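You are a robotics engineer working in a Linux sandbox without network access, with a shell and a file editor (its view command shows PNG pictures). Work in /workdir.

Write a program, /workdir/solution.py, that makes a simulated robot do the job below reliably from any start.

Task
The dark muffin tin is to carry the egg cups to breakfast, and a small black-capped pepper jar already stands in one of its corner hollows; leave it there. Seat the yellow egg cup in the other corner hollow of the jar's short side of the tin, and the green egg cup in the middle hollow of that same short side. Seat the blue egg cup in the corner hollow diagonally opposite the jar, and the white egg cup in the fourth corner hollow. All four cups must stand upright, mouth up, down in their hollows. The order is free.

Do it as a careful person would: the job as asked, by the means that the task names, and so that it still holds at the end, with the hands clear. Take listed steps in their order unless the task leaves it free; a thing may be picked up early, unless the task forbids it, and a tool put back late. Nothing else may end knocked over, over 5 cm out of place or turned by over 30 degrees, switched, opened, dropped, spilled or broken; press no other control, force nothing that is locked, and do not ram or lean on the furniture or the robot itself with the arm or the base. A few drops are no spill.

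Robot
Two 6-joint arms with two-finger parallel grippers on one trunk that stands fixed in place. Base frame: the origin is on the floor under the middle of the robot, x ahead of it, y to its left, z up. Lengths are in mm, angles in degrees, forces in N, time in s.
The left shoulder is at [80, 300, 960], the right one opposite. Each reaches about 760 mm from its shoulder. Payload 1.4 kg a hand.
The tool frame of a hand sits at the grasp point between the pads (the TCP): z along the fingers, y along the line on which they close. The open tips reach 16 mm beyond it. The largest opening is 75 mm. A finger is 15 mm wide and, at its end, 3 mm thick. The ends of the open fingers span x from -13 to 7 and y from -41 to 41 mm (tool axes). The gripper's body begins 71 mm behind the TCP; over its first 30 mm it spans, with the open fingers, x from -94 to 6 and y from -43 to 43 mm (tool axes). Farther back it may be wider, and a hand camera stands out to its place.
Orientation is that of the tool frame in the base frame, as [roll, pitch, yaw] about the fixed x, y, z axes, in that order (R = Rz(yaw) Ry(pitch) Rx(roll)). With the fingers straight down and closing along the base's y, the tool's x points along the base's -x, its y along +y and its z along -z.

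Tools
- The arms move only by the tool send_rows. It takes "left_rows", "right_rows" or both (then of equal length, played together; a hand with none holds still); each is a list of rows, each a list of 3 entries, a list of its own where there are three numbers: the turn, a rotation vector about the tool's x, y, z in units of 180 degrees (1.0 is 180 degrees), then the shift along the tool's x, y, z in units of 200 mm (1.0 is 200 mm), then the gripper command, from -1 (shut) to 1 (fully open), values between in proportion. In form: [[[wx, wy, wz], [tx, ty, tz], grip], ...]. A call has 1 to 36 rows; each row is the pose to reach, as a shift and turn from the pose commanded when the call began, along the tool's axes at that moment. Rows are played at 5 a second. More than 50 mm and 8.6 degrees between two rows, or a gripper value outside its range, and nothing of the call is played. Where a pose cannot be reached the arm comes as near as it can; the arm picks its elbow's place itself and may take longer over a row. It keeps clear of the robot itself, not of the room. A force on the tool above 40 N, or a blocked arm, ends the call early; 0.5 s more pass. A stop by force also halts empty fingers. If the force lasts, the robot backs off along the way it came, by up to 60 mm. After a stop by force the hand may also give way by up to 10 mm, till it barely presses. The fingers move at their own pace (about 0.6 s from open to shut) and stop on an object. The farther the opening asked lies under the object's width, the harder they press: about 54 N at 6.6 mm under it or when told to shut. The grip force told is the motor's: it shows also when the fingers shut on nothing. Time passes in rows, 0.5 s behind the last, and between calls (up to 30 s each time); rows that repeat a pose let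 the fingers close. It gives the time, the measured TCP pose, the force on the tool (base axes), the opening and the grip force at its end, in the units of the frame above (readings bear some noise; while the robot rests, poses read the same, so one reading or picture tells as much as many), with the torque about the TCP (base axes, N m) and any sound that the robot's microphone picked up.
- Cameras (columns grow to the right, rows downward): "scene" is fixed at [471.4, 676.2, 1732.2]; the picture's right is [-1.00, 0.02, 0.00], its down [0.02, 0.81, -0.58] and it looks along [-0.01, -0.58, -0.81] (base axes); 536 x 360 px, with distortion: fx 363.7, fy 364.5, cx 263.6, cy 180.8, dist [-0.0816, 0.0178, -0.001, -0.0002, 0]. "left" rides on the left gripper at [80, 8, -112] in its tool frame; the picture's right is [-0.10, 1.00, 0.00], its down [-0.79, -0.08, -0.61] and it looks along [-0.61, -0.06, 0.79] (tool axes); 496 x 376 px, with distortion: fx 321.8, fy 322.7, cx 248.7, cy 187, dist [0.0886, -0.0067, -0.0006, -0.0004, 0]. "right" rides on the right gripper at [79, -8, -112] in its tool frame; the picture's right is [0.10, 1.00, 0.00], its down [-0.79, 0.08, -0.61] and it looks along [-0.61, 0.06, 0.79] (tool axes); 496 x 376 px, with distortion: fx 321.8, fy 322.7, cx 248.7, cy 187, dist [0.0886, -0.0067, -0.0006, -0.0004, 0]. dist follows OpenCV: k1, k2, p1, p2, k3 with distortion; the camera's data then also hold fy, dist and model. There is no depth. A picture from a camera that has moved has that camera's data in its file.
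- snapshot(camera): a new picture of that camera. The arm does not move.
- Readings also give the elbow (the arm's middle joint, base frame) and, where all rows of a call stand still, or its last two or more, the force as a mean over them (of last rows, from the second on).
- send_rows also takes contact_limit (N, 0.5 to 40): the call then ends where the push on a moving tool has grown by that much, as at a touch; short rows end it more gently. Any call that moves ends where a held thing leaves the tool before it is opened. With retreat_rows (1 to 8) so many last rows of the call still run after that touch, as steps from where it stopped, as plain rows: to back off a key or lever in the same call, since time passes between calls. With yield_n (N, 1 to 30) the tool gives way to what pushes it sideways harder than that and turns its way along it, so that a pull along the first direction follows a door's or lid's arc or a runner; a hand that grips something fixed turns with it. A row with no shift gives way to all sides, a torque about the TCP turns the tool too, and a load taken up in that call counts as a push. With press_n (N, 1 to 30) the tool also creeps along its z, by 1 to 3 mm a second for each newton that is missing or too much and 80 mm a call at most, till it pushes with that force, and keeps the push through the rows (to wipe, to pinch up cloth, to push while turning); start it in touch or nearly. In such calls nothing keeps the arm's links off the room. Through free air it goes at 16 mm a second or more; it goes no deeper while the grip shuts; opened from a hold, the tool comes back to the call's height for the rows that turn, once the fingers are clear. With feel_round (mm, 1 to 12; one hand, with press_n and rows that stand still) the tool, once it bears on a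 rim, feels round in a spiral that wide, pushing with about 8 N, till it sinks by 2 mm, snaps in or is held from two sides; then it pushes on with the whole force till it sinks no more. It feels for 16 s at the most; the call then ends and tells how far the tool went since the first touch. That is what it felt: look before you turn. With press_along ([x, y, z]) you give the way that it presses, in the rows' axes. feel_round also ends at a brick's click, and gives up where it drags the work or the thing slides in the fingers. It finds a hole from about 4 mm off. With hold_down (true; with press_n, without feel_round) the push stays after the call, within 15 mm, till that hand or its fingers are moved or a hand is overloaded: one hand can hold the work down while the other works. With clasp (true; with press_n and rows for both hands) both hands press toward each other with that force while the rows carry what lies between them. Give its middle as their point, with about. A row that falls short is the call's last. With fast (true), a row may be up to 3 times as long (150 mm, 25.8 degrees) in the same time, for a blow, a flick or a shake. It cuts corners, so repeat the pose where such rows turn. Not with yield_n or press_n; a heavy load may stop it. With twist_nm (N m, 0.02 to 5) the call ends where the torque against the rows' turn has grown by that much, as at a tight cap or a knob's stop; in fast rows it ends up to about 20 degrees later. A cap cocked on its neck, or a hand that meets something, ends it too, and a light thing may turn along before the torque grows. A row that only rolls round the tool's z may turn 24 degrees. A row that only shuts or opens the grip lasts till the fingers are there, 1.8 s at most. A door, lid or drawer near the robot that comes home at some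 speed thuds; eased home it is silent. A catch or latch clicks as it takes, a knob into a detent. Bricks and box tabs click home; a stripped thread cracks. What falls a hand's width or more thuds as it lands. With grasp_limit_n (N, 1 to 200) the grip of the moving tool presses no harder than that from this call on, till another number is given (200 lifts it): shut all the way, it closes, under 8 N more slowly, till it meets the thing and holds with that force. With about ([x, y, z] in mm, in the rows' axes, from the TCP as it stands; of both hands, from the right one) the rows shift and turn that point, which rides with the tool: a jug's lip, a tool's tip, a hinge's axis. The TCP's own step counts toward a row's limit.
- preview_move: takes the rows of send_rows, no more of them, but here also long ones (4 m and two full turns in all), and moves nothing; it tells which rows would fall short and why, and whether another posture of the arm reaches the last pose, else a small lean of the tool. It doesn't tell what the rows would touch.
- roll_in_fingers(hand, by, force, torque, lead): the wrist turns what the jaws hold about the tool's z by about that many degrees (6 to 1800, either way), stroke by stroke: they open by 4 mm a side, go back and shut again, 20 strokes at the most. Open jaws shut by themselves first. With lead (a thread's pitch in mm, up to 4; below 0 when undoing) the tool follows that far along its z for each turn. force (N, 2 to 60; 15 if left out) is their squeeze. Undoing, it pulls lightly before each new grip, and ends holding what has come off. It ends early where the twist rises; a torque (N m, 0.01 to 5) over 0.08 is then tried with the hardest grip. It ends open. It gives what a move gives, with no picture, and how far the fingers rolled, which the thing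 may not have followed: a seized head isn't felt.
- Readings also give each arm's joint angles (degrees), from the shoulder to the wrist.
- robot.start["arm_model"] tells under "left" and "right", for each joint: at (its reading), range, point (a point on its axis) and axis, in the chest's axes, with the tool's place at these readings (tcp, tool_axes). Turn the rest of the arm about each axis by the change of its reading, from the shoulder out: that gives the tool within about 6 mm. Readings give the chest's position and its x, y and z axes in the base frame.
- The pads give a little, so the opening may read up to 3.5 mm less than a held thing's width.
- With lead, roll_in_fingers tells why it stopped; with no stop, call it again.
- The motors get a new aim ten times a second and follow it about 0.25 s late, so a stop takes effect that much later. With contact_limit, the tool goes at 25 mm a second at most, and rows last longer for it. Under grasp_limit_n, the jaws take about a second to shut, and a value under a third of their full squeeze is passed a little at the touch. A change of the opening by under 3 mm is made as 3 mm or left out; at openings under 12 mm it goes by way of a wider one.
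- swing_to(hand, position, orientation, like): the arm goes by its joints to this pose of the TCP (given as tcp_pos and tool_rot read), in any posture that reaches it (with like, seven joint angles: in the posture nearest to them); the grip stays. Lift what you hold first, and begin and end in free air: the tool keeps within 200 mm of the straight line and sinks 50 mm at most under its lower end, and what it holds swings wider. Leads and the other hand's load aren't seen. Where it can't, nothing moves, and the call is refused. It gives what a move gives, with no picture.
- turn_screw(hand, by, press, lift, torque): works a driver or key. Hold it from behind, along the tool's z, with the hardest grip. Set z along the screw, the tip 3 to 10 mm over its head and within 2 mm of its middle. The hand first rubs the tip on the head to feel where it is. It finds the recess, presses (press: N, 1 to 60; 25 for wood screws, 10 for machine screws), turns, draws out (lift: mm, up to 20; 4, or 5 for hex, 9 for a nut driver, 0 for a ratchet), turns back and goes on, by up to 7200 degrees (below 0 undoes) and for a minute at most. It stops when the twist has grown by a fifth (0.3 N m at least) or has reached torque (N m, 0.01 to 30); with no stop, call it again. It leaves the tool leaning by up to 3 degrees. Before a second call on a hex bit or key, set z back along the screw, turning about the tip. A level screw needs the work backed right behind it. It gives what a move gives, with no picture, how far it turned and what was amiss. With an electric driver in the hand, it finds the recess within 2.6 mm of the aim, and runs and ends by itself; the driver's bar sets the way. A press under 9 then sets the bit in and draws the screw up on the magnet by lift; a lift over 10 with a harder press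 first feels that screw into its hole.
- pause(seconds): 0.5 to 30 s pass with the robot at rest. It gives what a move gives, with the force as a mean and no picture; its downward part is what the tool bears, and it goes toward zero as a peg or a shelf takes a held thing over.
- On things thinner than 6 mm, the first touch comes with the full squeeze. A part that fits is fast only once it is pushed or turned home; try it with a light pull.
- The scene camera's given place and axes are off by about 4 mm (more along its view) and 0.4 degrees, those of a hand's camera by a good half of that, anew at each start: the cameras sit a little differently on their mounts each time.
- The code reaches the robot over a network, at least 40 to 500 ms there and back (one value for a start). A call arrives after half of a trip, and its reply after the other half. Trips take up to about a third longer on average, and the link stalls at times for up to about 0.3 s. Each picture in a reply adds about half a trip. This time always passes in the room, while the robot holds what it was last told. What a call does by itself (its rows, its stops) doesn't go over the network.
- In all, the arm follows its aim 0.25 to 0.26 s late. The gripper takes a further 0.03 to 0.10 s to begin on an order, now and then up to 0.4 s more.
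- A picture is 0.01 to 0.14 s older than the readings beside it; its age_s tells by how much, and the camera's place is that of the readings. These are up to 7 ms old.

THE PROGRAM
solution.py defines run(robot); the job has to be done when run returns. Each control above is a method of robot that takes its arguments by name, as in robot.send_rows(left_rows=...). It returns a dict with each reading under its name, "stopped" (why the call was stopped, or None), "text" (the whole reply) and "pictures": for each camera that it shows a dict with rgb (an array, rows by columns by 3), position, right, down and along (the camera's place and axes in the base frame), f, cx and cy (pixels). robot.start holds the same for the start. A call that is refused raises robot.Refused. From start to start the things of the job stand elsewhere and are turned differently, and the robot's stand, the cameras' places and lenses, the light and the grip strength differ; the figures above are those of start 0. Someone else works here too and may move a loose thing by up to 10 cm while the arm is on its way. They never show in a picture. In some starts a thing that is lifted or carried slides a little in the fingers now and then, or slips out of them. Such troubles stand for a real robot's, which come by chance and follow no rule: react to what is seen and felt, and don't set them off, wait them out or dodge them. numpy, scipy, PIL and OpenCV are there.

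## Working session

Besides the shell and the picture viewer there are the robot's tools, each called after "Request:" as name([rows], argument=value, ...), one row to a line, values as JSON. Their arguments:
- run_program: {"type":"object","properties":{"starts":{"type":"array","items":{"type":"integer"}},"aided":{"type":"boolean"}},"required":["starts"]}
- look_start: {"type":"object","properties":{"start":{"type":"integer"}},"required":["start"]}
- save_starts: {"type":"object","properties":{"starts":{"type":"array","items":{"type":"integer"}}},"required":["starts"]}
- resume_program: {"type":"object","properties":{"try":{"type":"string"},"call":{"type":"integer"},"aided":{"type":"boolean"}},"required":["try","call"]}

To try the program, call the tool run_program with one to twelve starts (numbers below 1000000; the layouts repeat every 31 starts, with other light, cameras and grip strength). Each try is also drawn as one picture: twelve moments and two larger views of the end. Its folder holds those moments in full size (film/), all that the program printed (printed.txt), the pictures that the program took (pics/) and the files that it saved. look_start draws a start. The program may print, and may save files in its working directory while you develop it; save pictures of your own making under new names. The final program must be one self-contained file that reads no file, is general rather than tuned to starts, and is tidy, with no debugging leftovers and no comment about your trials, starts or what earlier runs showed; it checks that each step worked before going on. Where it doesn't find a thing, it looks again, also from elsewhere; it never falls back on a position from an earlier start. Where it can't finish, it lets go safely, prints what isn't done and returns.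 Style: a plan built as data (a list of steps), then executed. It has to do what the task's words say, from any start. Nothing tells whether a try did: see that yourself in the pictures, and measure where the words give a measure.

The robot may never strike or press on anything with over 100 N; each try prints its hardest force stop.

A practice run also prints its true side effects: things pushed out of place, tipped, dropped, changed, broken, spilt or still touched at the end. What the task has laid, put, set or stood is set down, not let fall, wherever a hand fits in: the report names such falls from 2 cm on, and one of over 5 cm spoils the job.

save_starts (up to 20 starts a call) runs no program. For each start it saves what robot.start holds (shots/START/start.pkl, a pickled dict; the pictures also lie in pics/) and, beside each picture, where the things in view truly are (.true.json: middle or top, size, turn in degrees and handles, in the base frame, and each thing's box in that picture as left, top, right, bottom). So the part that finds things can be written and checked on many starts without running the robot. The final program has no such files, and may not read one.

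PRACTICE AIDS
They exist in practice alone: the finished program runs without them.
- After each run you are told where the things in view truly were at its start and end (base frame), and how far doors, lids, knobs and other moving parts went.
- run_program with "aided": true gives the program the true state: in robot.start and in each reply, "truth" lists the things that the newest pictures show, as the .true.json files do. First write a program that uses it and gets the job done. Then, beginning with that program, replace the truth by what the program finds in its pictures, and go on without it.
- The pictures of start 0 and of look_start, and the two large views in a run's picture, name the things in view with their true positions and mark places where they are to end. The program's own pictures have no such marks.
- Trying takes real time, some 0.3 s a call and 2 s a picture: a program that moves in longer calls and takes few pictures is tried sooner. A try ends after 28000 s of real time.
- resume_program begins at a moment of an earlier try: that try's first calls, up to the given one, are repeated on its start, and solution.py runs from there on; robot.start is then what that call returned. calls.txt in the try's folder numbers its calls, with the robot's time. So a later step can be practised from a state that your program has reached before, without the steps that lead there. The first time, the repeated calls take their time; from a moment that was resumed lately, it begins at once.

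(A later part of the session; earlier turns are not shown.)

```bash
cd /workdir && sed -n 420,1000p solution.py
```

```text
    return (local[..., 2] < 0) & within & ~open_top


def silhouette(view, cup):
    """Points on a cup's silhouette, in its own frame, and their normals in the picture."""
    hulls = []
    for part in (BOWL, FOOT):
        uv = view.project(apply(cup, part)).astype(np.float32)
        order = cv2.convexHull(uv, returnPoints=False).ravel()
        hulls.append((part[order], uv[order]))
    spacing = max(sum(cv2.arcLength(uv, True) for _, uv in hulls) / 140, 0.1)
    points, normals = [], []
    for (corners, uv), (_, other) in zip(hulls, hulls[::-1]):
        sides = np.roll(uv, -1, 0) - uv
        ends = np.cumsum(norm(sides, axis=1) + 1e-6)
        marks = np.arange(spacing / 2, ends[-1], spacing)
        side = np.searchsorted(ends, marks)
        share = (1 - (ends[side] - marks) / (norm(sides[side], axis=1) + 1e-6))[:, None]
        at = uv[side] + share * sides[side]
        outward = unit(sides[side][:, ::-1] * [1, -1])
        outward *= np.sign(((at - uv.mean(0)) * outward).sum(1))[:, None]
        bare = np.array([cv2.pointPolygonTest(other, tuple(p), True) < -1 for p in at.tolist()], bool)
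        points.append((corners[side] + share * (np.roll(corners, -1, 0) - corners)[side])[bare])
        normals.append(outward[bare])
    return np.vstack(points), np.vstack(normals)


@dataclass
class Sighting:
    """A cup's pose (origin at its middle, z toward its mouth) and how well the picture bears it out."""
    pose: np.ndarray
    score: float
    in_view: float


class CupFinder:
    """Finds a cup in one view as a patch of its colour; others are point sets that may hide it."""

    CORE = np.vstack([ring(0.75 * r, z, 10) for z, r in ((20, 22.0), (10, 17.5), (0, 13.0), (-20, 20.0))])
    CHANNELS = {"yellow": (-0.6, 1.6, -1), "green": (-1, 1, 0), "blue": (-1, 0, 1), "white": (0, 0.3, 0.7)}

    def __init__(self, view, tin, colour, others):
        self.view, self.tin, self.others = view, tin, others
        self.likeness = self._likeness(colour).astype(np.float32)
        self.edges = self._edges(view.rgb @ np.array(self.CHANNELS[colour], np.float32))

    def _likeness(self, colour):
        """How much each pixel looks like the cup, from 0 to 1."""
        hue, saturation, value = np.moveaxis(cv2.cvtColor(blur(self.view.rgb, 0.7), cv2.COLOR_RGB2HSV), 2, 0)
        if colour == "white":
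            usual = self.view.usual_grey(self.tin)
            return ramp(value, 1.1 * usual, min(2.0 * usual, 120 + 0.6 * usual)) * ramp(saturation, 0.4, 0.25)
        middle, spread = HUES[colour]
        vivid = ramp(saturation, 0.45, 0.65) if colour == "yellow" else ramp(saturation, 0.18, 0.38)
        return ramp(np.abs(hue - middle), spread, 0.6 * spread) * vivid * ramp(value, 10, 25)

    def _edges(self, layer):
        sure = layer[self.likeness > 0.7]
        return Edges(layer, 0.07 * max(np.median(sure) if len(sure) else 0.0, 20.0))

    def _outline(self, cup):
        return silhouette(self.view, cup)

    def _evidence(self, uv, normals, size):
        """For outline points that are roughly in place, how much the picture looks like a cup's edge there."""
        return sample(self.likeness, uv - 0.13 * size * normals) - sample(self.likeness, uv + 0.15 * size * normals)

    def _score(self, uv, normals, size, support):
        step = normals * max(1.5, 0.08 * size)
        inside, outside = (sample(self.likeness, at).mean() for at in (uv - step, uv + 1.5 * step))
        return 0.5 * (inside - outside) + 0.5 * support * ramp(inside, 0.1, 0.4)

    def blobs(self, count):
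        """The pixels where the colour makes a patch of a cup's size, the clearest first."""
        view = self.view
        rows, columns = np.indices(view.shape)
        places = view.on_level(np.stack([columns, rows], -1), COUNTER + CUP_HALF)
        size = FOOT_RADIUS * view.focal[0] / np.maximum(view.local(places)[..., 2], 50.0)
        usable = np.all((places[..., :2] > WORK_AREA[0]) & (places[..., :2] < WORK_AREA[1]), -1)
        free = view.free.astype(np.float32)
        score = np.zeros(view.shape, np.float32)
        for radius in 3.0 * 1.25 ** np.arange(15):
            band = usable & (np.abs(np.log(size / radius)) <= np.log(1.25) / 2)
            if not band.any():
                continue
            span = np.arange(-int(2.2 * radius), int(2.2 * radius) + 1)
            distance = np.hypot(*np.meshgrid(span, span)) / radius
            means = []
            for kernel in (distance < 0.95, (distance > 1.5) & (distance < 2.2)):
                kernel = (kernel / kernel.sum()).astype(np.float32)
                total, cover = (cv2.filter2D(image, -1, kernel, borderType=cv2.BORDER_CONSTANT)
                                for image in (self.likeness * free, free))
                means.append(total / np.maximum(cover, 0.6))
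            score[band] = (means[0] - 1.5 * means[1])[band]
        peaks = np.argwhere((score == maximum_filter(score, 9)) & (score > 0.1))
        found = []
        for row, column in sorted(peaks, key=lambda at: -score[tuple(at)]):
            if len(found) < count and all(norm(places[row, column] - places[r, c]) > 35 for c, r in found):
                found.append((column, row))
        return found

    def fit(self, guess, place_spread, lean_spread):
        """Fit the cup's outline round a guessed pose; the spreads say how far to trust the guess."""
        depth = self.view.local(guess[:3, 3])[2]
        if depth < 60:
            return None
        view = self.view.behind(solid for solid in self.others if self.view.local(solid)[:, 2].mean() < depth - 25)
        size, spread = CUP_RADIUS * view.focal[0] / depth, np.r_[place_spread, lean_spread, lean_spread]

        def shows(points):
            return view.shows(points) & ~behind_tin(view, self.tin, points)

        def placed(values):
            return shifted(guess @ pose(axes=turn((values[3], values[4], 0))), values[:3])

        def outline(values):
            points, normals = self._outline(placed(values))
            shown = shows(apply(placed(values), points))
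            return points[shown], normals[shown]

        def project(values, points):
            return view.project(apply(placed(values), points))

        start = np.r_[self._best_shift(guess, spread[:3], shows, size), 0, 0]
        reaches = [max(2.0, share * size) for share in (0.2, 0.15, 0.12, 0.1, 0.07, 0.04, 0.04)]
        fit = fit_outline(self.edges, outline, project, start, np.zeros(5), np.diag(spread ** 2), reaches, 1.5)
        if fit is None:
            return None
        cup, (points, normals) = placed(fit.values), outline(fit.values)
        if len(points) < 12:
            return None
        score = self._score(project(fit.values, points), normals, size, fit.support)
        return Sighting(cup, float(score), len(points) / len(self._outline(cup)[0]))

    def refit(self, guess):
        """Fit a cup that rests about as guessed; one that stands is taken to stand straight."""
        place, lean = ((8, 8, 3), 0.5) if lean_of(guess) < 5 else ((8, 8, 5), 12.0)
        seen = self.fit(guess, place, lean)
        return seen and self.fit(seen.pose, np.divide(place, 2), lean / 2)

    def _best_shift(self, guess, spread, shows, size):
        """The shift of the guess, across the line of sight, that the picture bears out best."""
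        view = self.view
        points, normals = (part[::2] for part in self._outline(guess))
        sight = unit(guess[:3, 3] - view.pose[:3, 3])
        across = unit(np.cross(sight, view.pose[:3, 1]))
        plane = np.stack([across, np.cross(sight, across)])
        seen = plane @ np.diag(spread ** 2) @ plane.T
        steps = np.array(list(itertools.product(np.linspace(-2.5, 2.5, 21), repeat=2)))
        shifts = steps @ np.linalg.cholesky(seen).T @ inv(seen) @ plane @ np.diag(spread ** 2)
        edge, core = (apply(guess, part) + shifts[:, None] for part in (points, self.CORE))
        on_edge = np.where(shows(edge), self._evidence(view.project(edge), normals, size), 0.3)
        filled = np.where(shows(core), sample(self.likeness, view.project(core)), 0.4)
        return shifts[(on_edge.mean(1) + 0.4 * filled.mean(1) - 0.01 * (steps ** 2).sum(1)).argmax()]


class WhiteCupFinder(CupFinder):
    """From near by, a shaded white cup is no brighter than the wall or the counter: it is known by its contours."""

    RIM = ring(CUP_RADIUS - 0.5, CUP_HALF, 40)

    def _likeness(self, colour):
        return cv2.morphologyEx(super()._likeness(colour), cv2.MORPH_OPEN, np.ones((5, 5)))

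    def _edges(self, layer):
        return Contours(layer, 0.035 * self.view.usual_grey(self.tin))

    def _outline(self, cup):
        """The silhouette, and the near side of the rim if the mouth is in view."""
        eye = apply(inv(cup), self.view.pose[:3, 3])
        rim = self.RIM[(unit(self.RIM[:, :2]) @ unit(eye[:2]) > 0.3) & (eye[2] > CUP_HALF + 4)]
        uv, ahead = (self.view.project(apply(cup, at)) for at in (rim, rim + 0.01 * np.cross([0, 0, 1], rim)))
        points, normals = silhouette(self.view, cup)
        return np.vstack([points, rim]), np.vstack([normals, unit(ahead - uv)[:, ::-1] * [1, -1]])

    def _evidence(self, uv, normals, size):
        return np.clip(np.max([self.edges.strength(uv + step * normals, normals) for step in (-2, 0, 2)], 0), 0, 1)

    def _score(self, uv, normals, size, support):
        pale = ramp(sample(self.likeness, uv - 0.12 * size * normals).mean(), 0.02, 0.2)
        return 0.9 * (support + self.edges.steadiness(uv, normals)) * (0.8 + 0.2 * pale) - 0.82


# ---------------------------------------------------------------- what is known of the room

class Calibration:
    """A Kalman filter over the tin's x, y and yaw and the pose error of each camera's carrier."""

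    SLOTS = {"scene": np.arange(3, 9), "left": np.arange(9, 15), "right": np.arange(15, 21)}
    TIN_SPREAD = np.array([12.0, 12.0, 2.5])
    HAND_SPREAD = np.repeat([4.5, 3.0], 3)
    HAND_DRIFT = np.repeat([1.3, 0.45], 3)

    def __init__(self):
        self.state = np.zeros(21)
        spread = np.r_[self.TIN_SPREAD, np.repeat([4.0, 0.4], 3), self.HAND_SPREAD, self.HAND_SPREAD]
        self.covariance = np.diag(spread ** 2)
        self.last_place = {}

    @property
    def tin(self):
        return tin_frame(*self.state[:3])

    def error(self, camera):
        """The true pose of a camera's carrier in the frame of its read pose."""
        return nudge(self.state[self.SLOTS[camera]])

    def reset_tin(self, place):
        """Start anew with the tin about there; of its two like ends, keep the one that it had."""
        self.state[:3] = [*place[:2], self.state[2] + (place[2] - self.state[2] + 90) % 180 - 90]
        self.covariance[:3], self.covariance[:, :3] = 0.0, 0.0
        self.covariance[:3, :3] = np.diag(self.TIN_SPREAD ** 2)

    def drift(self, camera, place):
        """A hand's error changes as it travels, and the tin may have been brushed."""
        travel = norm(place - self.last_place.get(camera, place))
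        self.last_place[camera] = place
        if camera != "scene":
            slots = self.SLOTS[camera]
            self.covariance[slots, slots] += self.HAND_DRIFT ** 2 * (0.05 + travel / 150)
        self.covariance[[0, 1, 2], [0, 1, 2]] += np.array([0.3, 0.3, 0.1]) ** 2

    def match(self, view, camera, read, mount):
        """Fit the hollows' rims in a view whose camera sits at mount on a carrier read at read."""
        slots = np.r_[0:3, self.SLOTS[camera]]
        mean, covariance = self.state[slots], self.covariance[np.ix_(slots, slots)]
        edges = Edges(-np.log(view.grey + 10), 0.02)

        def seen(values):
            return view.seen_from(read @ nudge(values[3:]) @ mount)

        def outline(values):
            return rim_outline(seen(values), tin_frame(*values[:3]))

        def project(values, points):
            return seen(values).project(apply(tin_frame(*values[:3]), points))

        points, normals = outline(mean)
        if len(points) < 40:
            return None
        draws = np.random.default_rng(0).multivariate_normal(mean, covariance, 500, method="eigh")
        draws[0] = mean
        uv = np.stack([project(values, points[::2]) for values in draws])
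        doubt = float(np.clip(np.median(norm(uv - uv[0], axis=2)), 2.0, 14.0))
        wide = Edges(-blur(np.log(view.grey + 10), doubt / 5), 0.02 / max(1.0, doubt / 5))
        ranked = np.argsort(-np.clip(wide.strength(uv, normals[::2]), -1, 1).mean(1))
        reaches = [max(2.0, share * doubt) for share in (1.0, 0.8, 0.6, 0.4, 0.25, 0.0, 0.0)]
        fits = [fit_outline(edges, outline, project, start, mean, covariance, reaches, 2.0)
                for start in [mean, *draws[ranked[:3]]]]
        return max(filter(None, fits), key=lambda fit: fit.support * len(points) - fit.surprise, default=None)

    def accept(self, camera, fit):
        slots = np.r_[0:3, self.SLOTS[camera]]
        prior = self.covariance[np.ix_(slots, slots)]
        gain = self.covariance[:, slots] @ inv(prior)
        self.state = self.state + gain @ (fit.values - self.state[slots])
        self.covariance = self.covariance - gain @ (prior - fit.covariance) @ gain.T
        self.covariance = (self.covariance + self.covariance.T) / 2


# ---------------------------------------------------------------- the arms

def hand_axes(heading, pitch):
    """Fingers closing level, leaning by pitch from straight down toward the heading."""
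    return turn((0, 0, heading)) @ turn((0, -pitch, 0)) @ np.diag([-1.0, 1.0, -1.0])


def between(first, last, share):
    swing = turn_vector(last[:3, :3] @ first[:3, :3].T)
    return pose(first[:3, 3] + share * (last[:3, 3] - first[:3, 3]), turn(share * swing) @ first[:3, :3])


def path_through(poses, step, angle_step):
    """Poses along straight legs, without the first, at most step and angle_step apart."""
    path = []
    for first, last in zip(poses, poses[1:]):
        swing = turn_vector(last[:3, :3] @ first[:3, :3].T)
        shift = last[:3, 3] - first[:3, 3]
        count = int(np.ceil(max(norm(shift) / step, norm(swing) / angle_step, 1.0)))
        path += [pose(first[:3, 3] + shift * i / count, turn(swing * i / count) @ first[:3, :3])
                 for i in range(1, count + 1)]


class Reach:
    """Closed-form joint angles of an arm with a turning base, three parallel joints and a wrist."""

    MM_PER_DEGREE = 3.5

    def __init__(self, model, chest):
        points = np.array(model["point"]) + chest
        roll_axis = unit(np.array(model["axis"][6]))
        wrist = points[6] + roll_axis * ((points[5] - points[6]) @ roll_axis)
        axes = Rotation.from_matrix(np.array(model["tool_axes"]).T).as_matrix()
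        tool = pose(np.array(model["tcp"]) + chest, axes)
        self.base = points[0, :2]
        self.shoulder = np.array([norm(points[1, :2] - self.base), points[1, 2]])
        self.links = norm([points[3] - points[1], points[4] - points[3], wrist - points[4]], axis=1)
        self.wrist = apply(inv(tool), wrist)
        ranges = np.array(model["range"])[[0, 1, 3, 4, 5, 6]]
        self.limits = ranges - ranges.mean(1, keepdims=True)
        self.limits[1:4] = ranges[1:4] + (self.joints([tool])[0, 1:4] - np.array(model["at"])[[1, 3, 4]])[:, None]
        self.limits[2, 0] = -np.inf
        self.safe_limits = self.limits + [0.5, -0.5]
        self.safe_limits[2, 0] = 3.0

    def heading(self, place):
        return float(np.degrees(np.arctan2(place[1] - self.base[1], place[0] - self.base[0])))

    def _solve(self, tools):
        upper, fore, stub = self.links
        wrist = tools[:, :3, :3] @ self.wrist + tools[:, :3, 3]
        radial = np.c_[wrist[:, :2] - self.base, np.zeros(len(tools))]
        radius, radial = norm(radial, axis=1), unit(radial)
        lateral, along = np.cross([0, 0, 1], radial), tools[:, :3, 2]
        slope = np.arctan2((along * radial).sum(1), along[:, 2]) % (2 * np.pi)
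        out = radius - stub * np.sin(slope) - self.shoulder[0]
        up = wrist[:, 2] - stub * np.cos(slope) - self.shoulder[1]
        span = np.hypot(out, up)
        elbow = np.arccos(np.clip((span ** 2 - upper ** 2 - fore ** 2) / (2 * upper * fore), -1, 1))
        shoulder = np.arctan2(out, up) - np.arctan2(fore * np.sin(elbow), upper + fore * np.cos(elbow))
        sway_axis = unit(np.cross(lateral, along))
        roll = np.arctan2((tools[:, :3, 1] * sway_axis).sum(1), (tools[:, :3, 0] * sway_axis).sum(1))
        sway = np.arcsin(np.clip((along * lateral).sum(1), -1, 1))
        joints = [np.arctan2(radial[:, 1], radial[:, 0]), shoulder, elbow, slope - shoulder - elbow, sway, roll]
        return np.degrees(np.stack(joints, 1)), upper + fore - span

    def joints(self, tools):
        """For each tool pose: base, shoulder, elbow, and the wrist's bend, sway and roll."""
        return self._solve(np.asarray(tools))[0]

    def tool(self, joints):
        base, sway, roll = joints[[0, 4, 5]]
        slopes = np.cumsum(joints[1:4])
        out, up = self.shoulder + self.links @ np.c_[np.sin(np.radians(slopes)), np.cos(np.radians(slopes))]
        axes = turn((0, 0, base)) @ turn((0, slopes[-1], 0)) @ turn((-sway, 0, 0)) @ turn((0, 0, -roll))
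        return pose(np.r_[self.base, up] + turn((0, 0, base))[:, 0] * out - axes @ self.wrist, axes)

    def slack(self, tools):
        """Roughly how many mm each tool pose lies within reach (below 0: out of reach)."""
        joints, spare = self._solve(np.asarray(tools))
        room = np.minimum(joints - self.limits[:, 0], self.limits[:, 1] - joints).min(1)
        return np.minimum(spare, room * self.MM_PER_DEGREE)


class Arm:
    """One arm.  Goals are true tool poses; the calibration turns them into readings to aim at.

    Each soft joint trails its aim by an angle that depends on the way it last moved.  That drag
    is learnt from the readings and added to the aims.
    """

    USUAL_DRAG = np.array([[-0.15, -0.55, -0.6, -0.6, -0.1, -0.1], [0.15, 0.7, 0.6, 0.45, 0.1, 0.1]])
    MOST_LAG = np.array([1.2, 2.0, 2.5, 3.5, 2.0, 2.0])
    FINGER = np.array([[5, 1.5, 13, 2], [-9, 1.5, 11, 2], [5, 3, 2, 2], [-15, 1.5, 2, 2], [4, 4, -12, 3],
                       [-24, 2, -12, 3], [0, 6, -24, 7], [-2, 10, -42, 11], [-34, 8, -38, 10],
                       [-5, 11, -62, 13], [-48, 11, -60, 13]], float)
    BODY = np.array([[x, y, -88, 18] for x in (-78, -44, -10) for y in (-30, 0, 30)]
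                    + [[x, y, z, 9] for x in (-92, 0) for y in (-38, 38) for z in (-76, -100)]
                    + [[-44, 0, -130, 42], [-44, 0, -175, 42], [-100, 0, -166, 38], [-44, 0, -240, 45]], float)
    CAMERA = np.array(list(itertools.product((-7, 7), (-7, 7), (-5, -19))), float)

    def __init__(self, robot, side, calibration):
        self.robot, self.side, self.calibration = robot, side, calibration
        self.reach = Reach(robot.start["arm_model"][side], np.array(robot.start["chest position"]))
        self._note(robot.start)
        self.aim = self.read
        self.drag = self.USUAL_DRAG.copy()
        self.grip = 1.0
        self.given_mount = inv(self.read) @ camera_pose(robot.start["pictures"][side])
        self.mount = self.given_mount
        self.load, self.held = None, None

    def _note(self, reply):
        axes = Rotation.from_euler("xyz", reply[self.side + "_tool_rot"], degrees=True).as_matrix()
        self.read = pose(reply[self.side + "_tcp_pos"], axes)
        self.opening = reply[self.side + "_gripper_width"]

    @property
    def tool(self):
        return self.read @ self.calibration.error(self.side)

    def readings(self, tools):
        return np.asarray(tools) @ inv(self.calibration.error(self.side))

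    def spheres(self, opening):
        """Spheres (x, y, z, radius) in the tool frame that cover the hand and its camera."""
        finger = self.FINGER + [0, opening / 2, 0, 0]
        camera = apply(self.mount, self.CAMERA)
        stalk = np.linspace([10, 0, -125], camera.mean(0), 5)[:-1]
        return np.vstack([finger, finger * [1, -1, 1, 1], self.BODY, np.insert(np.vstack([camera, stalk]), 3, 6, 1)])

    def _play(self, aims, **options):
        for first in range(0, len(aims), 36):
            batch = aims[first:first + 36]
            rows = [[(turn_vector(step[:3, :3]) / 180).tolist(), (step[:3, 3] / 200).tolist(), self.grip]
                    for step in inv(self.aim) @ batch]
            try:
                reply = self.robot.send_rows(**{self.side + "_rows": rows}, **options)
            except self.robot.Refused as refusal:
                raise Trouble(f"the {self.side} arm refused a move: {refusal}") from refusal
            self._note(reply)
            self.aim = self.read if reply["stopped"] else batch[-1]
            if reply["stopped"]:
                raise Trouble(f"the {self.side} arm {reply['stopped']}")

    def _aims(self, joints):
        """The aims that make the joints run through these angles, beginning with the present ones."""
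        lag, aims = self.reach.joints([self.aim])[0] - joints[0], []
        for step, angles in zip(np.diff(joints, axis=0), joints[1:]):
            wanted = np.where(step > 0, self.drag[1], self.drag[0]) - lag
            lag = lag + np.clip(wanted, np.minimum(4 * step, -0.3 * step), np.maximum(4 * step, -0.3 * step))
            lag = np.clip(lag, -self.MOST_LAG, self.MOST_LAG)
            aims.append(self.reach.tool(np.clip(angles + lag, *self.reach.safe_limits.T)))
        return path_through([self.aim, *aims], 45.0, 8.0)

    def _learn_drag(self, joints):
        last_leg = joints[-1] - joints[max(-5, -len(joints))]
        aimed, reached = self.reach.joints([self.aim, self.read])
        for joint in np.flatnonzero((np.abs(last_leg) > 0.8) & (last_leg * (joints[-1] - joints[-2]) > 0)):
            way = int(last_leg[joint] > 0)
            surprise = np.clip(aimed[joint] - reached[joint] - self.drag[way, joint], -0.8, 0.8)
            self.drag[[way, 1 - way], joint] += surprise * np.array([0.6, 0.3])

    def move(self, goals, speed):
        """Go straight through the goals, easing into the last."""
        path = [self.read, *path_through([self.read, *self.readings(goals)], speed / 5, 5.0)]
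        path[-1:-1] = [between(path[-2], path[-1], share) for share in (0.6, 0.9)]
        slack = self.reach.slack(path)
        if slack.min() < min(0.0, slack[0] - 0.5):
            raise Trouble(f"the {self.side} arm cannot reach that way")
        joints = self.reach.joints(path)
        self._play(self._aims(joints))
        self._learn_drag(joints)

    def settle(self, goal, tolerance):
        """Work the soft joints up to a goal nearby."""
        for _ in range(3):
            if norm(goal[:3, 3] - self.tool[:3, 3]) < tolerance:
                return
            self.move([goal], 50.0)
        if norm(goal[:3, 3] - self.tool[:3, 3]) > tolerance + 5:
            raise Trouble(f"the {self.side} hand is held up")

    def set_opening(self, opening, **options):
        self.grip = float(np.clip(2 * opening / FULL_OPENING - 1, -1, 1))
        self._play(np.array([self.aim] * 2), **options)


CUP_SPHERES = np.vstack([np.c_[ring(radius, z, 10), np.full(10, 4.0)] for radius, z in ((16.5, -18), (19, 18))])


def centres(frames, spheres):
    return spheres[:, :3] @ np.swapaxes(frames[..., :3, :3], -1, -2) + frames[..., None, :3, 3]


class Obstacles:
    """The counter, the tin with its hollows, and an upright post round each other solid."""

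    def __init__(self, tin, solids):
        self.into_tin = inv(tin)
        self.back = tin[0, 3] + np.abs(tin[0, :2]) @ TIN_HALF
        self.posts = []
        for points in solids:
            middle = (points[:, :2].min(0) + points[:, :2].max(0)) / 2
            self.posts.append((*middle, norm(points[:, :2] - middle, axis=1).max(), points[:, 2].max()))

    def gaps(self, frames, spheres):
        """For each frame and each sphere that it carries, the gap to the nearest obstacle."""
        points = centres(frames, spheres)
        local = apply(self.into_tin, points)
        outside = self._distance(np.abs(local[..., 0]) - TIN_HALF[0], np.abs(local[..., 1]) - TIN_HALF[1])
        off_axis = norm(local[..., None, :2] - HOLLOWS[:, :2], axis=-1).min(-1)
        wall = np.interp(points[..., 2], (TIN_FLOOR, TIN_TOP), (HOLLOW_FLOOR_RADIUS, HOLLOW_RADIUS))
        gaps = np.minimum(self._distance(np.maximum(outside, wall - off_axis), local[..., 2]), points[..., 2] - COUNTER)
        for x, y, radius, top in self.posts:
            beside = norm(points[..., :2] - (x, y), axis=-1) - radius
            gaps = np.minimum(gaps, self._distance(beside, points[..., 2] - top))
        return gaps - spheres[:, 3]

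    @staticmethod
    def _distance(first, second):
        """The signed distance from a solid that lies where both measures are below 0."""
        return np.hypot(np.maximum(first, 0), np.maximum(second, 0)) + np.minimum(np.maximum(first, second), 0)


# ---------------------------------------------------------------- looking

# Each cup's hollow, as factors on the jar's place along and across the tin.
SEATS = {"yellow": (1, -1), "green": (1, 0), "white": (-1, 1), "blue": (-1, -1)}
GOOD_SCORE = 0.55
SURE_SCORE = 0.8


def resting(spot, axes=np.eye(3)):
    """The pose of a cup with these axes on a surface, its foot at a spot or, if it has fallen, its middle."""
    axis = axes[:, 2]
    offset = CUP_HALF * axis[:2] if axis[2] > 0.9 else (0.0, 0.0)
    return pose(spot + np.r_[offset, CUP_HALF * abs(axis[2]) + FOOT_RADIUS * norm(axis[:2])], axes)


def leaning(heading, lean):
    """The axes of a cup whose mouth leans toward a heading."""
    return turn(lean * turn((0, 0, heading))[:, 1])


class Room:
    """The arms, and what the cameras have shown of the tin, the jar and the cups."""

    def __init__(self, robot):
        self.robot = robot
        self.calibration = Calibration()
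        self.arms = [Arm(robot, side, self.calibration) for side in ("left", "right")]
        self.jar_corner = None
        self.cups = {}
        self.seated = set()

    @property
    def tin(self):
        return self.calibration.tin

    def hollow(self, place_in_tin):
        return apply(self.tin, place_in_tin + [0, 0, TIN_FLOOR - TIN_TOP])

    def seat(self, colour):
        """The middle of the floor of a cup's hollow."""
        return self.hollow(self.jar_corner * [*SEATS[colour], 0])

    def over_tin(self, place):
        return bool(np.all(np.abs(apply(inv(self.tin), place)[:2]) < TIN_HALF))

    def solids(self, without=None):
        """Point sets of the jar and the cups that are in no hand."""
        solids = [apply(cup, CUP) for colour, cup in self.cups.items() if colour != without]
        if self.jar_corner is not None:
            jar = np.vstack([ring(JAR_RADIUS + 2, z - TIN_FLOOR, 16) for z in (TIN_TOP, JAR_TOP)])
            solids.append(jar + self.hollow(self.jar_corner))
        return solids

    def obstacles(self, without=None):
        return Obstacles(self.tin, self.solids(without))

    def _picture(self, camera):
        return View(self.robot.snapshot(camera=camera)["pictures"][camera])

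    def _calibrate(self, view, camera, read, mount, load=(), tin_near=None):
        """Correct a view, and the tin's place, by the rims; tells whether they were where expected."""
        self.calibration.drift(camera, read[:3, 3])
        before, trial = self.tin, copy.deepcopy(self.calibration)
        if tin_near is not None:
            trial.reset_tin(tin_near)
        view.pose = read @ trial.error(camera) @ mount
        fit = trial.match(view.behind([*self.solids(), *load]), camera, read, mount)
        least_support = 0.7 if camera != "scene" and tin_near is None else 0.5
        if fit is None or fit.support < least_support or fit.surprise > 30:
            return tin_near is None and (fit is None or fit.count < 100)
        trial.accept(camera, fit)
        on_tin = [colour for colour, cup in self.cups.items() if self.over_tin(cup[:3, 3])]
        self.calibration.state, self.calibration.covariance = trial.state, trial.covariance
        for colour in on_tin:
            self.cups[colour] = self.tin @ inv(before) @ self.cups[colour]
        view.pose = read @ trial.error(camera) @ mount
        return True

    def _search(self, view, last=None):
        return search_tin(view.seen_from(view.pose @ self.calibration.error("scene")), last)

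    def search_for_tin(self):
        """A corrected view of the scene camera in which the tin was found anew, or None."""
        view = self._picture("scene")
        return view if self._calibrate(view, "scene", view.pose, np.eye(4), tin_near=self._search(view)) else None

    def look_over(self):
        """A view of the scene camera, corrected where it shows the tin."""
        view = self._picture("scene")
        self._calibrate(view, "scene", view.pose, np.eye(4))
        return view

    def look(self, arm):
        """A corrected view of a hand's camera; if the tin has shifted, it is found again from above."""
        view = self._picture(arm.side)
```

```bash
cd /workdir && sed -n 1000,1600p solution.py
```

```text
        view = self._picture(arm.side)
        arm.read = view.pose @ inv(arm.given_mount)
        view.mask_hand(arm.mount, arm.opening)
        view.tool = arm.tool
        load = [apply(arm.tool @ arm.held, CUP)] if arm.load else []

        def matches(tin_near=None):
            return self._calibrate(view, arm.side, arm.read, arm.mount, load, tin_near)

        if not (matches() or matches(self._search(self._picture("scene"), self.calibration.state[:3]))):
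            raise Trouble("the tin is not where it was")
        view.tool = arm.tool
        return view

    def finder(self, colour, view):
        kind = WhiteCupFinder if colour == "white" and view.tool is not None else CupFinder
        return kind(view, self.tin, colour, self.solids(without=colour))

    def sight(self, colour, view, least=GOOD_SCORE):
        """Note where a view shows a cup: as it last was if so, else standing anywhere, else fallen."""
        finder, cup = self.finder(colour, view), None
        for guesses, doubt in ((self._as_before, 0.0), (self._standing, 0.03), (self._fallen, 0.1)):
            if least > SURE_SCORE and cup is not None:
                break
            for seen in filter(None, map(finder.refit, guesses(colour, finder))):
                credit = self._credit(seen, finder.others) - doubt
                if credit > least:
                    least, cup = credit, pose(seen.pose[:3, 3], cup_axes(seen.pose[:3, 2]))
        self.seated.discard(colour)
        if cup is None:
            return False
        if self.jar_corner is not None and self._is_seated(colour, cup):
            cup = resting(self.seat(colour))
            self.seated.add(colour)
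        self.cups[colour] = cup
        return True

    def sight_neighbours(self, of, view):
        """Bring up to date the other cups outside their hollows that a view should show well."""
        for colour in sorted(set(self.cups) - self.seated - {of}):
            points = apply(self.cups[colour], CUP)
            if view.shows(points).all() and view.local(points)[:, 2].max() < 450:
                self.sight(colour, view, least=0.7)

    def _is_seated(self, colour, cup):
        miss = cup[:3, 3] - resting(self.seat(colour))[:3, 3]
        return norm(miss[:2]) < 12 and abs(miss[2]) < 6 and lean_of(cup) < 8

    def _as_before(self, colour, _):
        """The cup's last pose, brought onto the surface that it seemed to rest on."""
        if colour not in self.cups:
            return []
        cup = self.cups[colour]
        bottom = cup[2, 3] - resting(np.zeros(3), cup[:3, :3])[2, 3]
        surfaces = np.array([TIN_FLOOR, TIN_TOP] if self.over_tin(cup[:3, 3]) else [COUNTER])
        rise = min(surfaces - bottom, key=abs)
        return [shifted(cup, [0, 0, rise if abs(rise) < 8 else 0.0])]

    def _spots(self, finder, count, likely=()):
        """Spots on the counter, on the tin and in its hollows where a cup would cover a patch of its colour."""
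        hollows, spots = self.hollow(HOLLOWS), list(likely)
        for blob, surface in itertools.product(finder.blobs(count), (COUNTER, TIN_FLOOR, TIN_TOP)):
            spot = finder.view.on_level(blob, surface + CUP_HALF) - [0, 0, CUP_HALF]
            misses = norm((hollows - spot)[:, :2], axis=1)
            if surface == TIN_FLOOR and misses.min() < 45:
                spots.append(hollows[misses.argmin()])
            elif surface == TIN_TOP and misses.min() > 22 and self.over_tin(spot):
                spots.append(spot)
            elif surface == COUNTER and not self.over_tin(spot):
                spots.append(spot)
        return [spot for spot in spots if finder.view.steepness(spot) > 0.3]

    def _standing(self, colour, finder):
        seat = [] if self.jar_corner is None else [self.seat(colour)]
        return [resting(spot) for spot in self._spots(finder, 6, seat)]

    def _fallen(self, _, finder):
        guesses = []
        for spot in self._spots(finder, 2):
            leans = (20.0, 50.0, 90.0, 130.0) if spot[2] == TIN_FLOOR else (45.0, 90.0)
            turns = [leaning(heading, lean) for lean in leans for heading in range(0, 360, 40)]
            guesses += [resting(spot, axes) for axes in [*turns, leaning(0, 180.0)]]
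        return guesses

    def _credit(self, sighting, others):
        """A sighting counts for less far from the tin or mostly hidden, and not at all inside another thing."""
        place = sighting.pose[:3, 3]
        if sighting.in_view < 0.3 or any(norm((place - solid.mean(0))[:2]) < 30 for solid in others):
            return 0.0
        beyond = norm(np.maximum(np.abs(apply(inv(self.tin), place)[:2]) - TIN_HALF, 0))
        return sighting.score - 0.45 * ramp(beyond, 170, 320) - 0.15 * ramp(sighting.in_view, 0.6, 0.3)


# ---------------------------------------------------------------- choosing poses

WIDE_OPENING, NARROW_OPENING = 62.0, 52.0
STANDOFFS = (55.0, 22.0, 0.0)
CARRY_LEVEL = TIN_TOP + 10.0
REST_SWING = 55.0
SPINS = np.array([pose(axes=turn((0, 0, angle))) for angle in range(0, 360, 5)])


def by_rim(pitch, depth):
    """The pose in the tool of a cup whose rim is gripped at a depth, with the fingers at an angle to its axis."""
    axes = hand_axes(0, pitch).T
    return pose(np.array([-4.0, 0.0, depth]) - axes[:, 2] * (CUP_HALF - 1), axes)


# Ways to hold a cup, with what each costs: the usual ones, then those for a cup that has fallen.
HOLDS = ([(by_rim(pitch, 2.0), (pitch - 18) / 15) for pitch in range(18, 64, 3)]
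         + [(by_rim(pitch, 7.0), 5.0) for pitch in (-140, -120, -90, -65, -50, -43, -36, -20, 0, 56, 62, 70, 90, 110)]
         + [(by_rim(pitch, 7.0) @ pose(axes=turn((180, 0, 0))), 6.0) for pitch in (-50, -43, -36, 20, 56, 62)]
         + [(pose((-5, 0, 9), turn((angle, 0, 0))), 6.0) for angle in (-90, 90)])
HOLD_POSES, HOLD_COSTS = map(np.array, zip(*HOLDS))


def backed(tools, distance):
    return tools @ pose((0, 0, -distance))


def lifted(arm, tools, cup):
    """The tools raised till the cup clears the tin; at full stretch they also come inward."""
    outward = cup[:2, 3] - arm.reach.base
    inward = -unit(outward) * 18 * ramp(norm(outward), 630, 690)
    return shifted(tools, [*inward, max(CARRY_LEVEL - apply(cup, CUP)[:, 2].min(), 12.0)])


def crowding(gaps):
    return (np.maximum(12.0 - gaps, 0) ** 2).sum(-1) / 150 + np.maximum(4.0 - gaps.min(-1), 0)


def spin_costs(arm, cup, holds, obstacles, opening):
    """For each hold and spin, how awkward it is to come to a cup so and to lift it."""
    tools = cup @ SPINS @ inv(holds)[:, None]
    runs = np.stack([lifted(arm, tools, cup), *(backed(tools, distance) for distance in STANDOFFS)], 2)
    slack = arm.reach.slack(arm.readings(runs.reshape(-1, 4, 4))).reshape(runs.shape[:3]).min(2)
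    twist = np.abs(arm.reach.joints(tools.reshape(-1, 4, 4))[:, 4:]).sum(1).reshape(slack.shape)
    costs = np.where(slack > 2, np.maximum(22 - slack, 0) ** 2 / 80 + twist / 40, np.inf)
    chosen = costs < np.minimum(costs.min(1, keepdims=True) + 1.2, np.inf)
    spheres = arm.spheres(opening)
    gaps = obstacles.gaps(runs[chosen], spheres).min(1)
    reach_over = (centres(tools[chosen], spheres)[..., 0] + spheres[:, 3]).max(1)
    unknown = np.maximum(reach_over - max(obstacles.back, cup[0, 3] + CUP_RADIUS), 0) / 15
    costs[chosen] += np.where(gaps.min(1) > -0.5, crowding(gaps) + unknown, np.inf)
    costs[~chosen] = np.inf
    return costs


@dataclass
class Grip:
    """How an arm takes a cup: the tool's pose in the cup's frame and the opening to come with."""
    cost: float
    arm: Arm = None
    tool: np.ndarray = None
    opening: float = WIDE_OPENING


@dataclass
class Setting:
    """The pose in which a held cup is let go: in its hollow, or on the counter for a new grip."""
    cost: float
    cup: np.ndarray = None
    in_hollow: bool = False


def cheapest(options):
    return min(options, key=lambda option: option.cost)


class Planner:
    """Chooses grips and settings for one cup.

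    Level 0 takes it straight to its hollow, level 1 first stands it on the counter for a new grip,
    and level 2 first lays it down there in a handier way.
    """

    NEW_GRIP_COST = 8.0
    LEVELS = range(3)

    def __init__(self, room, colour):
        self.room, self.seat, self.obstacles = room, room.seat(colour), room.obstacles(without=colour)
        self._targets, self._later_costs = cache(self._targets), cache(self._later_costs)

    def _free_spots(self, arm):
        """Spots on the counter at the tin's end that is nearer to an arm, away from the back of the counter."""
        tin = self.room.tin
        spots = [apply(tin, [along, across, COUNTER - TIN_TOP])
                 for along in (-310, -245, 245, 310) for across in (-100, -40, 40, 100)]
        spots = [spot for spot in spots if spot[0] < tin[0, 3] + 20
                 and self.obstacles.gaps(shifted(resting(spot), [0, 0, 30]), CUP_SPHERES).min() > 25]
        return sorted(spots, key=lambda spot: norm(spot[:2] - arm.reach.base))[:3]

    def _targets(self, arm, level):
        """The poses in which an arm may let the cup go, each with what it costs from there on."""
        if level == 0:
            heading = arm.reach.heading(self.seat)
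            return [(resting(self.seat, leaning(heading, lean)), lean ** 2 / 20) for lean in range(-16, 17, 4)]
        targets = []
        for spot in self._free_spots(arm):
            heading = arm.reach.heading(spot)
            if level == 1:
                onward = self._grip(resting(spot), 0).cost + self.NEW_GRIP_COST
                targets += [(resting(spot, leaning(heading + swing, lean)), onward + lean / 5)
                            for swing, lean in ((0, 0), (0, 10), (90, 10), (180, 10), (270, 10))]
            else:
                cups = [resting(spot, leaning(heading + swing, 90.0)) for swing in range(0, 360, 45)]
                targets += [(cup, self._grip(cup, 1).cost + self.NEW_GRIP_COST) for cup in cups]
        return [(cup, cost) for cup, cost in targets if np.isfinite(cost)]

    def _later_costs(self, arm, level):
        """For each hold, the least that it costs to go on with it."""
        costs = [spin_costs(arm, cup, HOLD_POSES, self.obstacles, NARROW_OPENING).min(1) + HOLD_COSTS + onward
                 for cup, onward in self._targets(arm, level)]
        return np.min([*costs, self._later_costs(arm, level - 1) if level else np.full(len(HOLDS), np.inf)], 0)

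    def _grip(self, cup, level):
        options = [Grip(np.inf)]
        for arm, (opening, extra) in itertools.product(self.room.arms, ((WIDE_OPENING, 0.0), (NARROW_OPENING, 2.5))):
            later = self._later_costs(arm, level) + extra
            useful = later < cheapest(options).cost
            if useful.any():
                costs = spin_costs(arm, cup, HOLD_POSES[useful], self.obstacles, opening) + later[useful, None]
                hold, spin = np.unravel_index(costs.argmin(), costs.shape)
                options.append(Grip(costs[hold, spin], arm, SPINS[spin] @ inv(HOLD_POSES[useful][hold]), opening))
        return cheapest(options)

    def _setting(self, arm, level):
        options = [Setting(np.inf)]
        for cup, onward in self._targets(arm, level):
            costs = spin_costs(arm, cup, arm.held[None], self.obstacles, NARROW_OPENING)[0] + onward
            options.append(Setting(costs.min(), cup @ SPINS[costs.argmin()], level == 0))
        return cheapest(options)

    def _choose(self, option_at, levels, complaint):
        """The cheapest option, going to a higher level only while that might pay."""
        best = None
        for level in levels:
            best = cheapest(filter(None, [best, option_at(level)]))
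            if best.cost < (level + 2) * self.NEW_GRIP_COST:
                break
        if not np.isfinite(best.cost):
            raise Trouble(complaint)
        return best

    def grip(self, cup):
        return self._choose(lambda level: self._grip(cup, level), self.LEVELS, "no hand can take the cup as it lies")

    def setting(self, arm, may_seat):
        levels = self.LEVELS if may_seat else self.LEVELS[1:]
        return self._choose(lambda level: self._setting(arm, level), levels, "there is no way to set the cup down")


def nearest_arm(room, *places):
    return min(room.arms, key=lambda arm: max(norm(arm.reach.base - place[:2]) for place in places))


def viewpoint(arm, place):
    """A pose from which the hand's camera looks down at a place."""
    heading = arm.reach.heading(place)
    radius = np.clip(norm(place[:2] - arm.reach.base) - 150, 230, 500)
    position = np.r_[arm.reach.base, 1040.0] + turn((0, 0, heading))[:, 0] * radius
    tools = [pose(position, hand_axes(heading, pitch)) for pitch in range(18, 60, 3)]
    return tools[np.argmax(arm.reach.slack(arm.readings(tools)) > 15)]


def resting_pose(arm, swing=REST_SWING):
    """The hand drawn in and swung out to its side, where it hides nothing from the scene camera."""
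    return viewpoint(arm, np.r_[arm.reach.base, 0] + turn((0, 0, np.sign(arm.reach.base[1]) * swing))[:, 0])


def by_joints(arm, first, last):
    """Poses from first to last as the joints would go, all turning evenly."""
    joints = np.linspace(*arm.reach.joints(arm.readings([first, last])), 9)
    return [arm.reach.tool(angles) @ arm.calibration.error(arm.side) for angles in joints]


def best_route(arm, routes, obstacles, spheres):
    """Of several routes from the tool, the one with the most room for its length."""
    best = (np.inf, None)
    for route in routes:
        path = path_through([arm.tool, *route], 10.0, 6.0)
        slack = arm.reach.slack(arm.readings(path))
        if slack.min() < min(5, slack[0], slack[-1]):
            continue
        gaps = obstacles.gaps(path, spheres)
        least = gaps.min(1)
        cost = crowding(gaps).sum() + 0.05 * len(path) + 0.1 * len(route)
        if least.min() >= min(2, least[0], least[-1]) and cost < best[0]:
            best = (cost, route)
    if best[1] is None:
        raise Trouble(f"the {arm.side} hand has no free way")
    return best[1]


# ---------------------------------------------------------------- moving about

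FAST, SLOW, GENTLE = 150.0, 80.0, 35.0
GRIP_FORCE = 25.0
HOLDING_OPENINGS = (34.0, 49.0)


def travel(room, arm, goal):
    """Take an empty hand to a pose, up and round what stands in the way."""
    def ways_out(tool):
        inward = np.r_[unit(arm.reach.base - tool[:2, 3]), 0]
        return [[]] + [[shifted(tool, back * inward + [0, 0, up])] for back, up in ((0, 25), (60, 50), (130, 65))]

    routes = []
    for out, back in itertools.product(ways_out(arm.tool), ways_out(goal)):
        routes += [out + back + [goal], by_joints(arm, *(out or [arm.tool]), *(back or [goal])) + [goal]]
    arm.move(best_route(arm, routes, room.obstacles(), arm.spheres(arm.opening)), FAST)


def carry(room, arm, goal):
    """Take a held cup to a pose, low and round what stands in the way."""
    middle, steps = between(arm.tool, goal, 0.5), range(-120, 121, 30)
    routes = [[goal]] + [[shifted(middle, [x, y, z]), goal] for x in steps for y in steps for z in (0, 15)]
    routes += [by_joints(arm, shifted(arm.tool, [0, 0, z]), shifted(goal, [0, 0, z])) + [goal] for z in (0, 25, 55)]
    load = np.c_[apply(arm.held, CUP_SPHERES[:, :3]), CUP_SPHERES[:, 3]]
    arm.move(best_route(arm, routes, room.obstacles(), np.vstack([arm.spheres(arm.opening), load])), SLOW)


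def back_off(arm):
    tool = arm.tool
    ways = [backed(tool, distance) for distance in (STANDOFFS[0], 40.0, 25.0)]
    arm.move([ways[np.argmax(arm.reach.slack(arm.readings(ways)) > 0)]], SLOW)


def park(room, arm, swing=REST_SWING):
    rest = resting_pose(arm, swing)
    if not arm.load and norm(arm.tool[:3, 3] - rest[:3, 3]) > 30:
        travel(room, arm, rest)


def withdraw(room, swing=REST_SWING):
    for arm in room.arms:
        park(room, arm, swing)


def look_at(room, arm, place):
    """Bring one hand over a place, the other out of its way, and look."""
    for other in room.arms:
        if other is not arm:
            park(room, other)
    travel(room, arm, viewpoint(arm, place))
    if arm.opening < WIDE_OPENING - 3:
        arm.set_opening(WIDE_OPENING)
    return room.look(arm)


# ---------------------------------------------------------------- handling a cup

def places_to_search(room, colour):
    if colour in room.cups:
        yield room.cups[colour][:3, 3]
    withdraw(room)
    if room.sight(colour, room.look_over()):
        yield room.cups[colour][:3, 3]
    yield from apply(room.tin, [[along, 0, 0] for along in (-380, -240, -80, 80, 240, 380)])


def locate(room, colour):
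    """Find a cup with a hand's camera; gives that hand's arm."""
    for place in places_to_search(room, colour):
        arm = nearest_arm(room, place, room.seat(colour))
        for _ in range(2):
            view = look_at(room, arm, place)
            if not room.sight(colour, view):
                break
            if norm(room.cups[colour][:2, 3] - place[:2]) < 60:
                room.sight_neighbours(colour, view)
                return arm
            place = room.cups[colour][:3, 3]
        room.cups.pop(colour, None)
    raise Trouble(f"the {colour} cup is not found")


def approach(room, colour, grip):
    """Bring open fingers round a cup, looking at it on the way."""
    arm = grip.arm
    if abs(arm.opening - grip.opening) > 3:
        arm.set_opening(grip.opening)
    for distance in STANDOFFS:
        expected = room.cups[colour]
        goal = backed(expected @ grip.tool, distance)
        if distance == STANDOFFS[0]:
            travel(room, arm, goal)
        else:
            arm.move([goal], SLOW)
        arm.settle(goal, 3.0 + distance / 10)
        if not room.sight(colour, room.look(arm)):
            raise Trouble(f"the {colour} cup is out of sight")
        if differ(expected, room.cups[colour], 12.0, 15.0):
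            raise Trouble(f"the {colour} cup is not as it was")
    arm.settle(room.cups[colour] @ grip.tool, 2.5)


def is_holding(arm):
    return HOLDING_OPENINGS[0] < arm.opening < HOLDING_OPENINGS[1]


def measure_hold(room, arm):
    """Make sure that the hand still has its cup and see how it sits there; tells whether that has changed."""
    if not is_holding(arm):
        raise Trouble(f"the {arm.load} cup is not in the fingers")
    finder, best = room.finder(arm.load, room.look(arm)), None
    for swing in (0, -15, 15, -30, 30):
        seen = finder.fit(arm.tool @ pose(axes=turn((0, swing, 0))) @ arm.held, (4, 4, 4), 8.0)
        if seen and seen.in_view > 0.3 and seen.score > (best.score + 0.05 if best else GOOD_SCORE):
            best = seen
        if best and best.score > SURE_SCORE:
            break
    before, arm.held = arm.held, inv(arm.tool) @ best.pose if best else arm.held
    return differ(before, arm.held, 8.0, 10.0)


def pick_up(room, colour, grip):
    arm = grip.arm
    approach(room, colour, grip)
    cup = room.cups.pop(colour)
    arm.load, arm.held = colour, inv(arm.tool) @ cup
    arm.set_opening(0.0, grasp_limit_n=GRIP_FORCE)
    if not is_holding(arm):
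        raise Trouble(f"the fingers missed the {colour} cup")
    goal = lifted(arm, arm.tool, cup)
    arm.move([goal], SLOW)
    arm.settle(goal, 5.0)


def release(room, arm):
    room.cups[arm.load], arm.load = arm.tool @ arm.held, None
    arm.set_opening(NARROW_OPENING)
    back_off(arm)


def set_down(room, arm, may_seat=True):
    """Carry the held cup to its hollow, or else to a free place, lower it till it stands and let go."""
    colour = arm.load
    measure_hold(room, arm)
    setting = Planner(room, colour).setting(arm, may_seat)

    def cup_goal():
        return resting(room.seat(colour), setting.cup[:3, :3]) if setting.in_hollow else setting.cup

    def tool_goal(height):
        return shifted(cup_goal(), [0, 0, height]) @ inv(arm.held)

    def check_hold():
        if measure_hold(room, arm):
            raise Trouble(f"the {colour} cup has slid in the fingers")

    carry(room, arm, lifted(arm, tool_goal(0.0), cup_goal()))
    check_hold()
    arm.settle(lifted(arm, tool_goal(0.0), cup_goal()), 4.0)
    arm.move([tool_goal(15.0)], GENTLE)
    check_hold()
    arm.move([tool_goal(-1.0)], GENTLE)
    arm.settle(tool_goal(-1.0), 4.5)
    release(room, arm)


# ---------------------------------------------------------------- the steps

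def raise_hands(room):
    for arm in room.arms:
        fit = fit_mount(View(room.robot.start["pictures"][arm.side]), arm.given_mount)
        if fit and fit.support > 0.55:
            arm.mount = shifted(arm.given_mount, fit.values)
        rest = resting_pose(arm)
        arm.move([shifted(arm.tool, [0, 0, max(JAR_TOP - arm.tool[2, 3], 0.0)]), rest], FAST)
        arm.settle(rest, 15.0)


def find_tin(room):
    """A view from above in which the tin is found; for a second look the arms swing farther aside."""
    for swing in (REST_SWING, REST_SWING + 30):
        withdraw(room, swing)
        overview = room.search_for_tin()
        if overview is not None:
            return overview
    raise Trouble("the tin is not seen from above")


def find_tin_and_jar(room):
    overview = find_tin(room)
    votes = jar_evidence(overview, room.tin)
    for corner in apply(room.tin, CORNERS[np.argsort(-votes)]):
        votes += jar_evidence(look_at(room, nearest_arm(room, corner), corner), room.tin)
        if votes.max() > max(1.2, np.sort(votes)[-2] + 1.0):
            room.jar_corner = CORNERS[votes.argmax()]
            for colour in SEATS:
                room.sight(colour, overview)
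            return
    raise Trouble("the jar is not seen in any corner")


def seat_cup(room, colour):
    for _ in range(4):
        arm = next((arm for arm in room.arms if arm.load == colour), None)
        if arm is None:
            if colour in room.seated:
                return
            looker = locate(room, colour)
            if colour in room.seated:
                return
            grip = Planner(room, colour).grip(room.cups[colour])
            arm = grip.arm
            if arm is not looker:
                room.sight(colour, look_at(room, arm, room.cups[colour][:3, 3]))
                grip = Planner(room, colour).grip(room.cups[colour])
                arm = grip.arm
            pick_up(room, colour, grip)
        set_down(room, arm)
        room.sight(colour, room.look(arm))
    if colour not in room.seated:
        raise Trouble(f"the {colour} cup does not stand in its hollow")


def put_aside(room):
    for arm in room.arms:
        if arm.load:
            set_down(room, arm, may_seat=False)


def let_go(room):
    """Lower a cup that could be put nowhere else onto what lies under it."""
    for arm in room.arms:
        if arm.load:
            cup = arm.tool @ arm.held
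            surface = TIN_TOP if room.over_tin(cup[:3, 3]) else COUNTER
            arm.move([shifted(arm.tool, [0, 0, min(surface - apply(cup, CUP)[:, 2].min(), 0.0)])], GENTLE)
            release(room, arm)


def check_cups(room):
    for pair in (("white", "blue"), ("yellow", "green")):
        place = np.mean([room.seat(colour) for colour in pair], 0)
        view = look_at(room, nearest_arm(room, place), place)
        for colour in pair:
            room.sight(colour, view)


def recover(room):
    """After trouble: note a lost cup, and get low hands up and out of the way."""
    for arm in room.arms:
        if arm.load and not is_holding(arm):
            room.cups[arm.load] = resting(np.r_[(arm.tool @ arm.held)[:2, 3], COUNTER])
            arm.load = None
            arm.set_opening(NARROW_OPENING)
        if arm.load:
            arm.move([lifted(arm, arm.tool, arm.tool @ arm.held)], SLOW)
        elif arm.tool[2, 3] < JAR_TOP - 12:
            back_off(arm)


@dataclass
class Step:
    words: str
    action: object
    arguments: tuple = ()
    tries: int = 3
    needed_by_all: bool = False


def build_plan():
    seating = [Step(f"seat the {colour} cup", seat_cup, (colour,), tries=5) for colour in SEATS]
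    free_hands = [Step("put aside what is still held", put_aside), Step("let go", let_go)]
    one_round = [step for seat in seating for step in (seat, *free_hands)]
    return [Step("raise the hands", raise_hands, needed_by_all=True),
            Step("find the tin and the jar", find_tin_and_jar, needed_by_all=True),
            *one_round,
            Step("check the tin", find_tin),
            Step("check the cups", check_cups),
            *one_round,
            Step("withdraw the hands", withdraw)]


def carry_out(room, step):
    for attempt in range(step.tries):
        try:
            if attempt:
                recover(room)
            step.action(room, *step.arguments)
            return True
        except (Trouble, np.linalg.LinAlgError) as trouble:
            print(f"{step.words}: {trouble}")
    return False


def run(robot):
    room = Room(robot)
    for step in build_plan():
        if not carry_out(room, step):
            carry_out(room, Step("get clear", recover, tries=1))
            if step.needed_by_all:
                break
    undone = [colour for colour in SEATS if colour not in room.seated]
    print("Not done, these cups are not seated: " + ", ".join(undone) if undone else "All four cups are seated.")
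```

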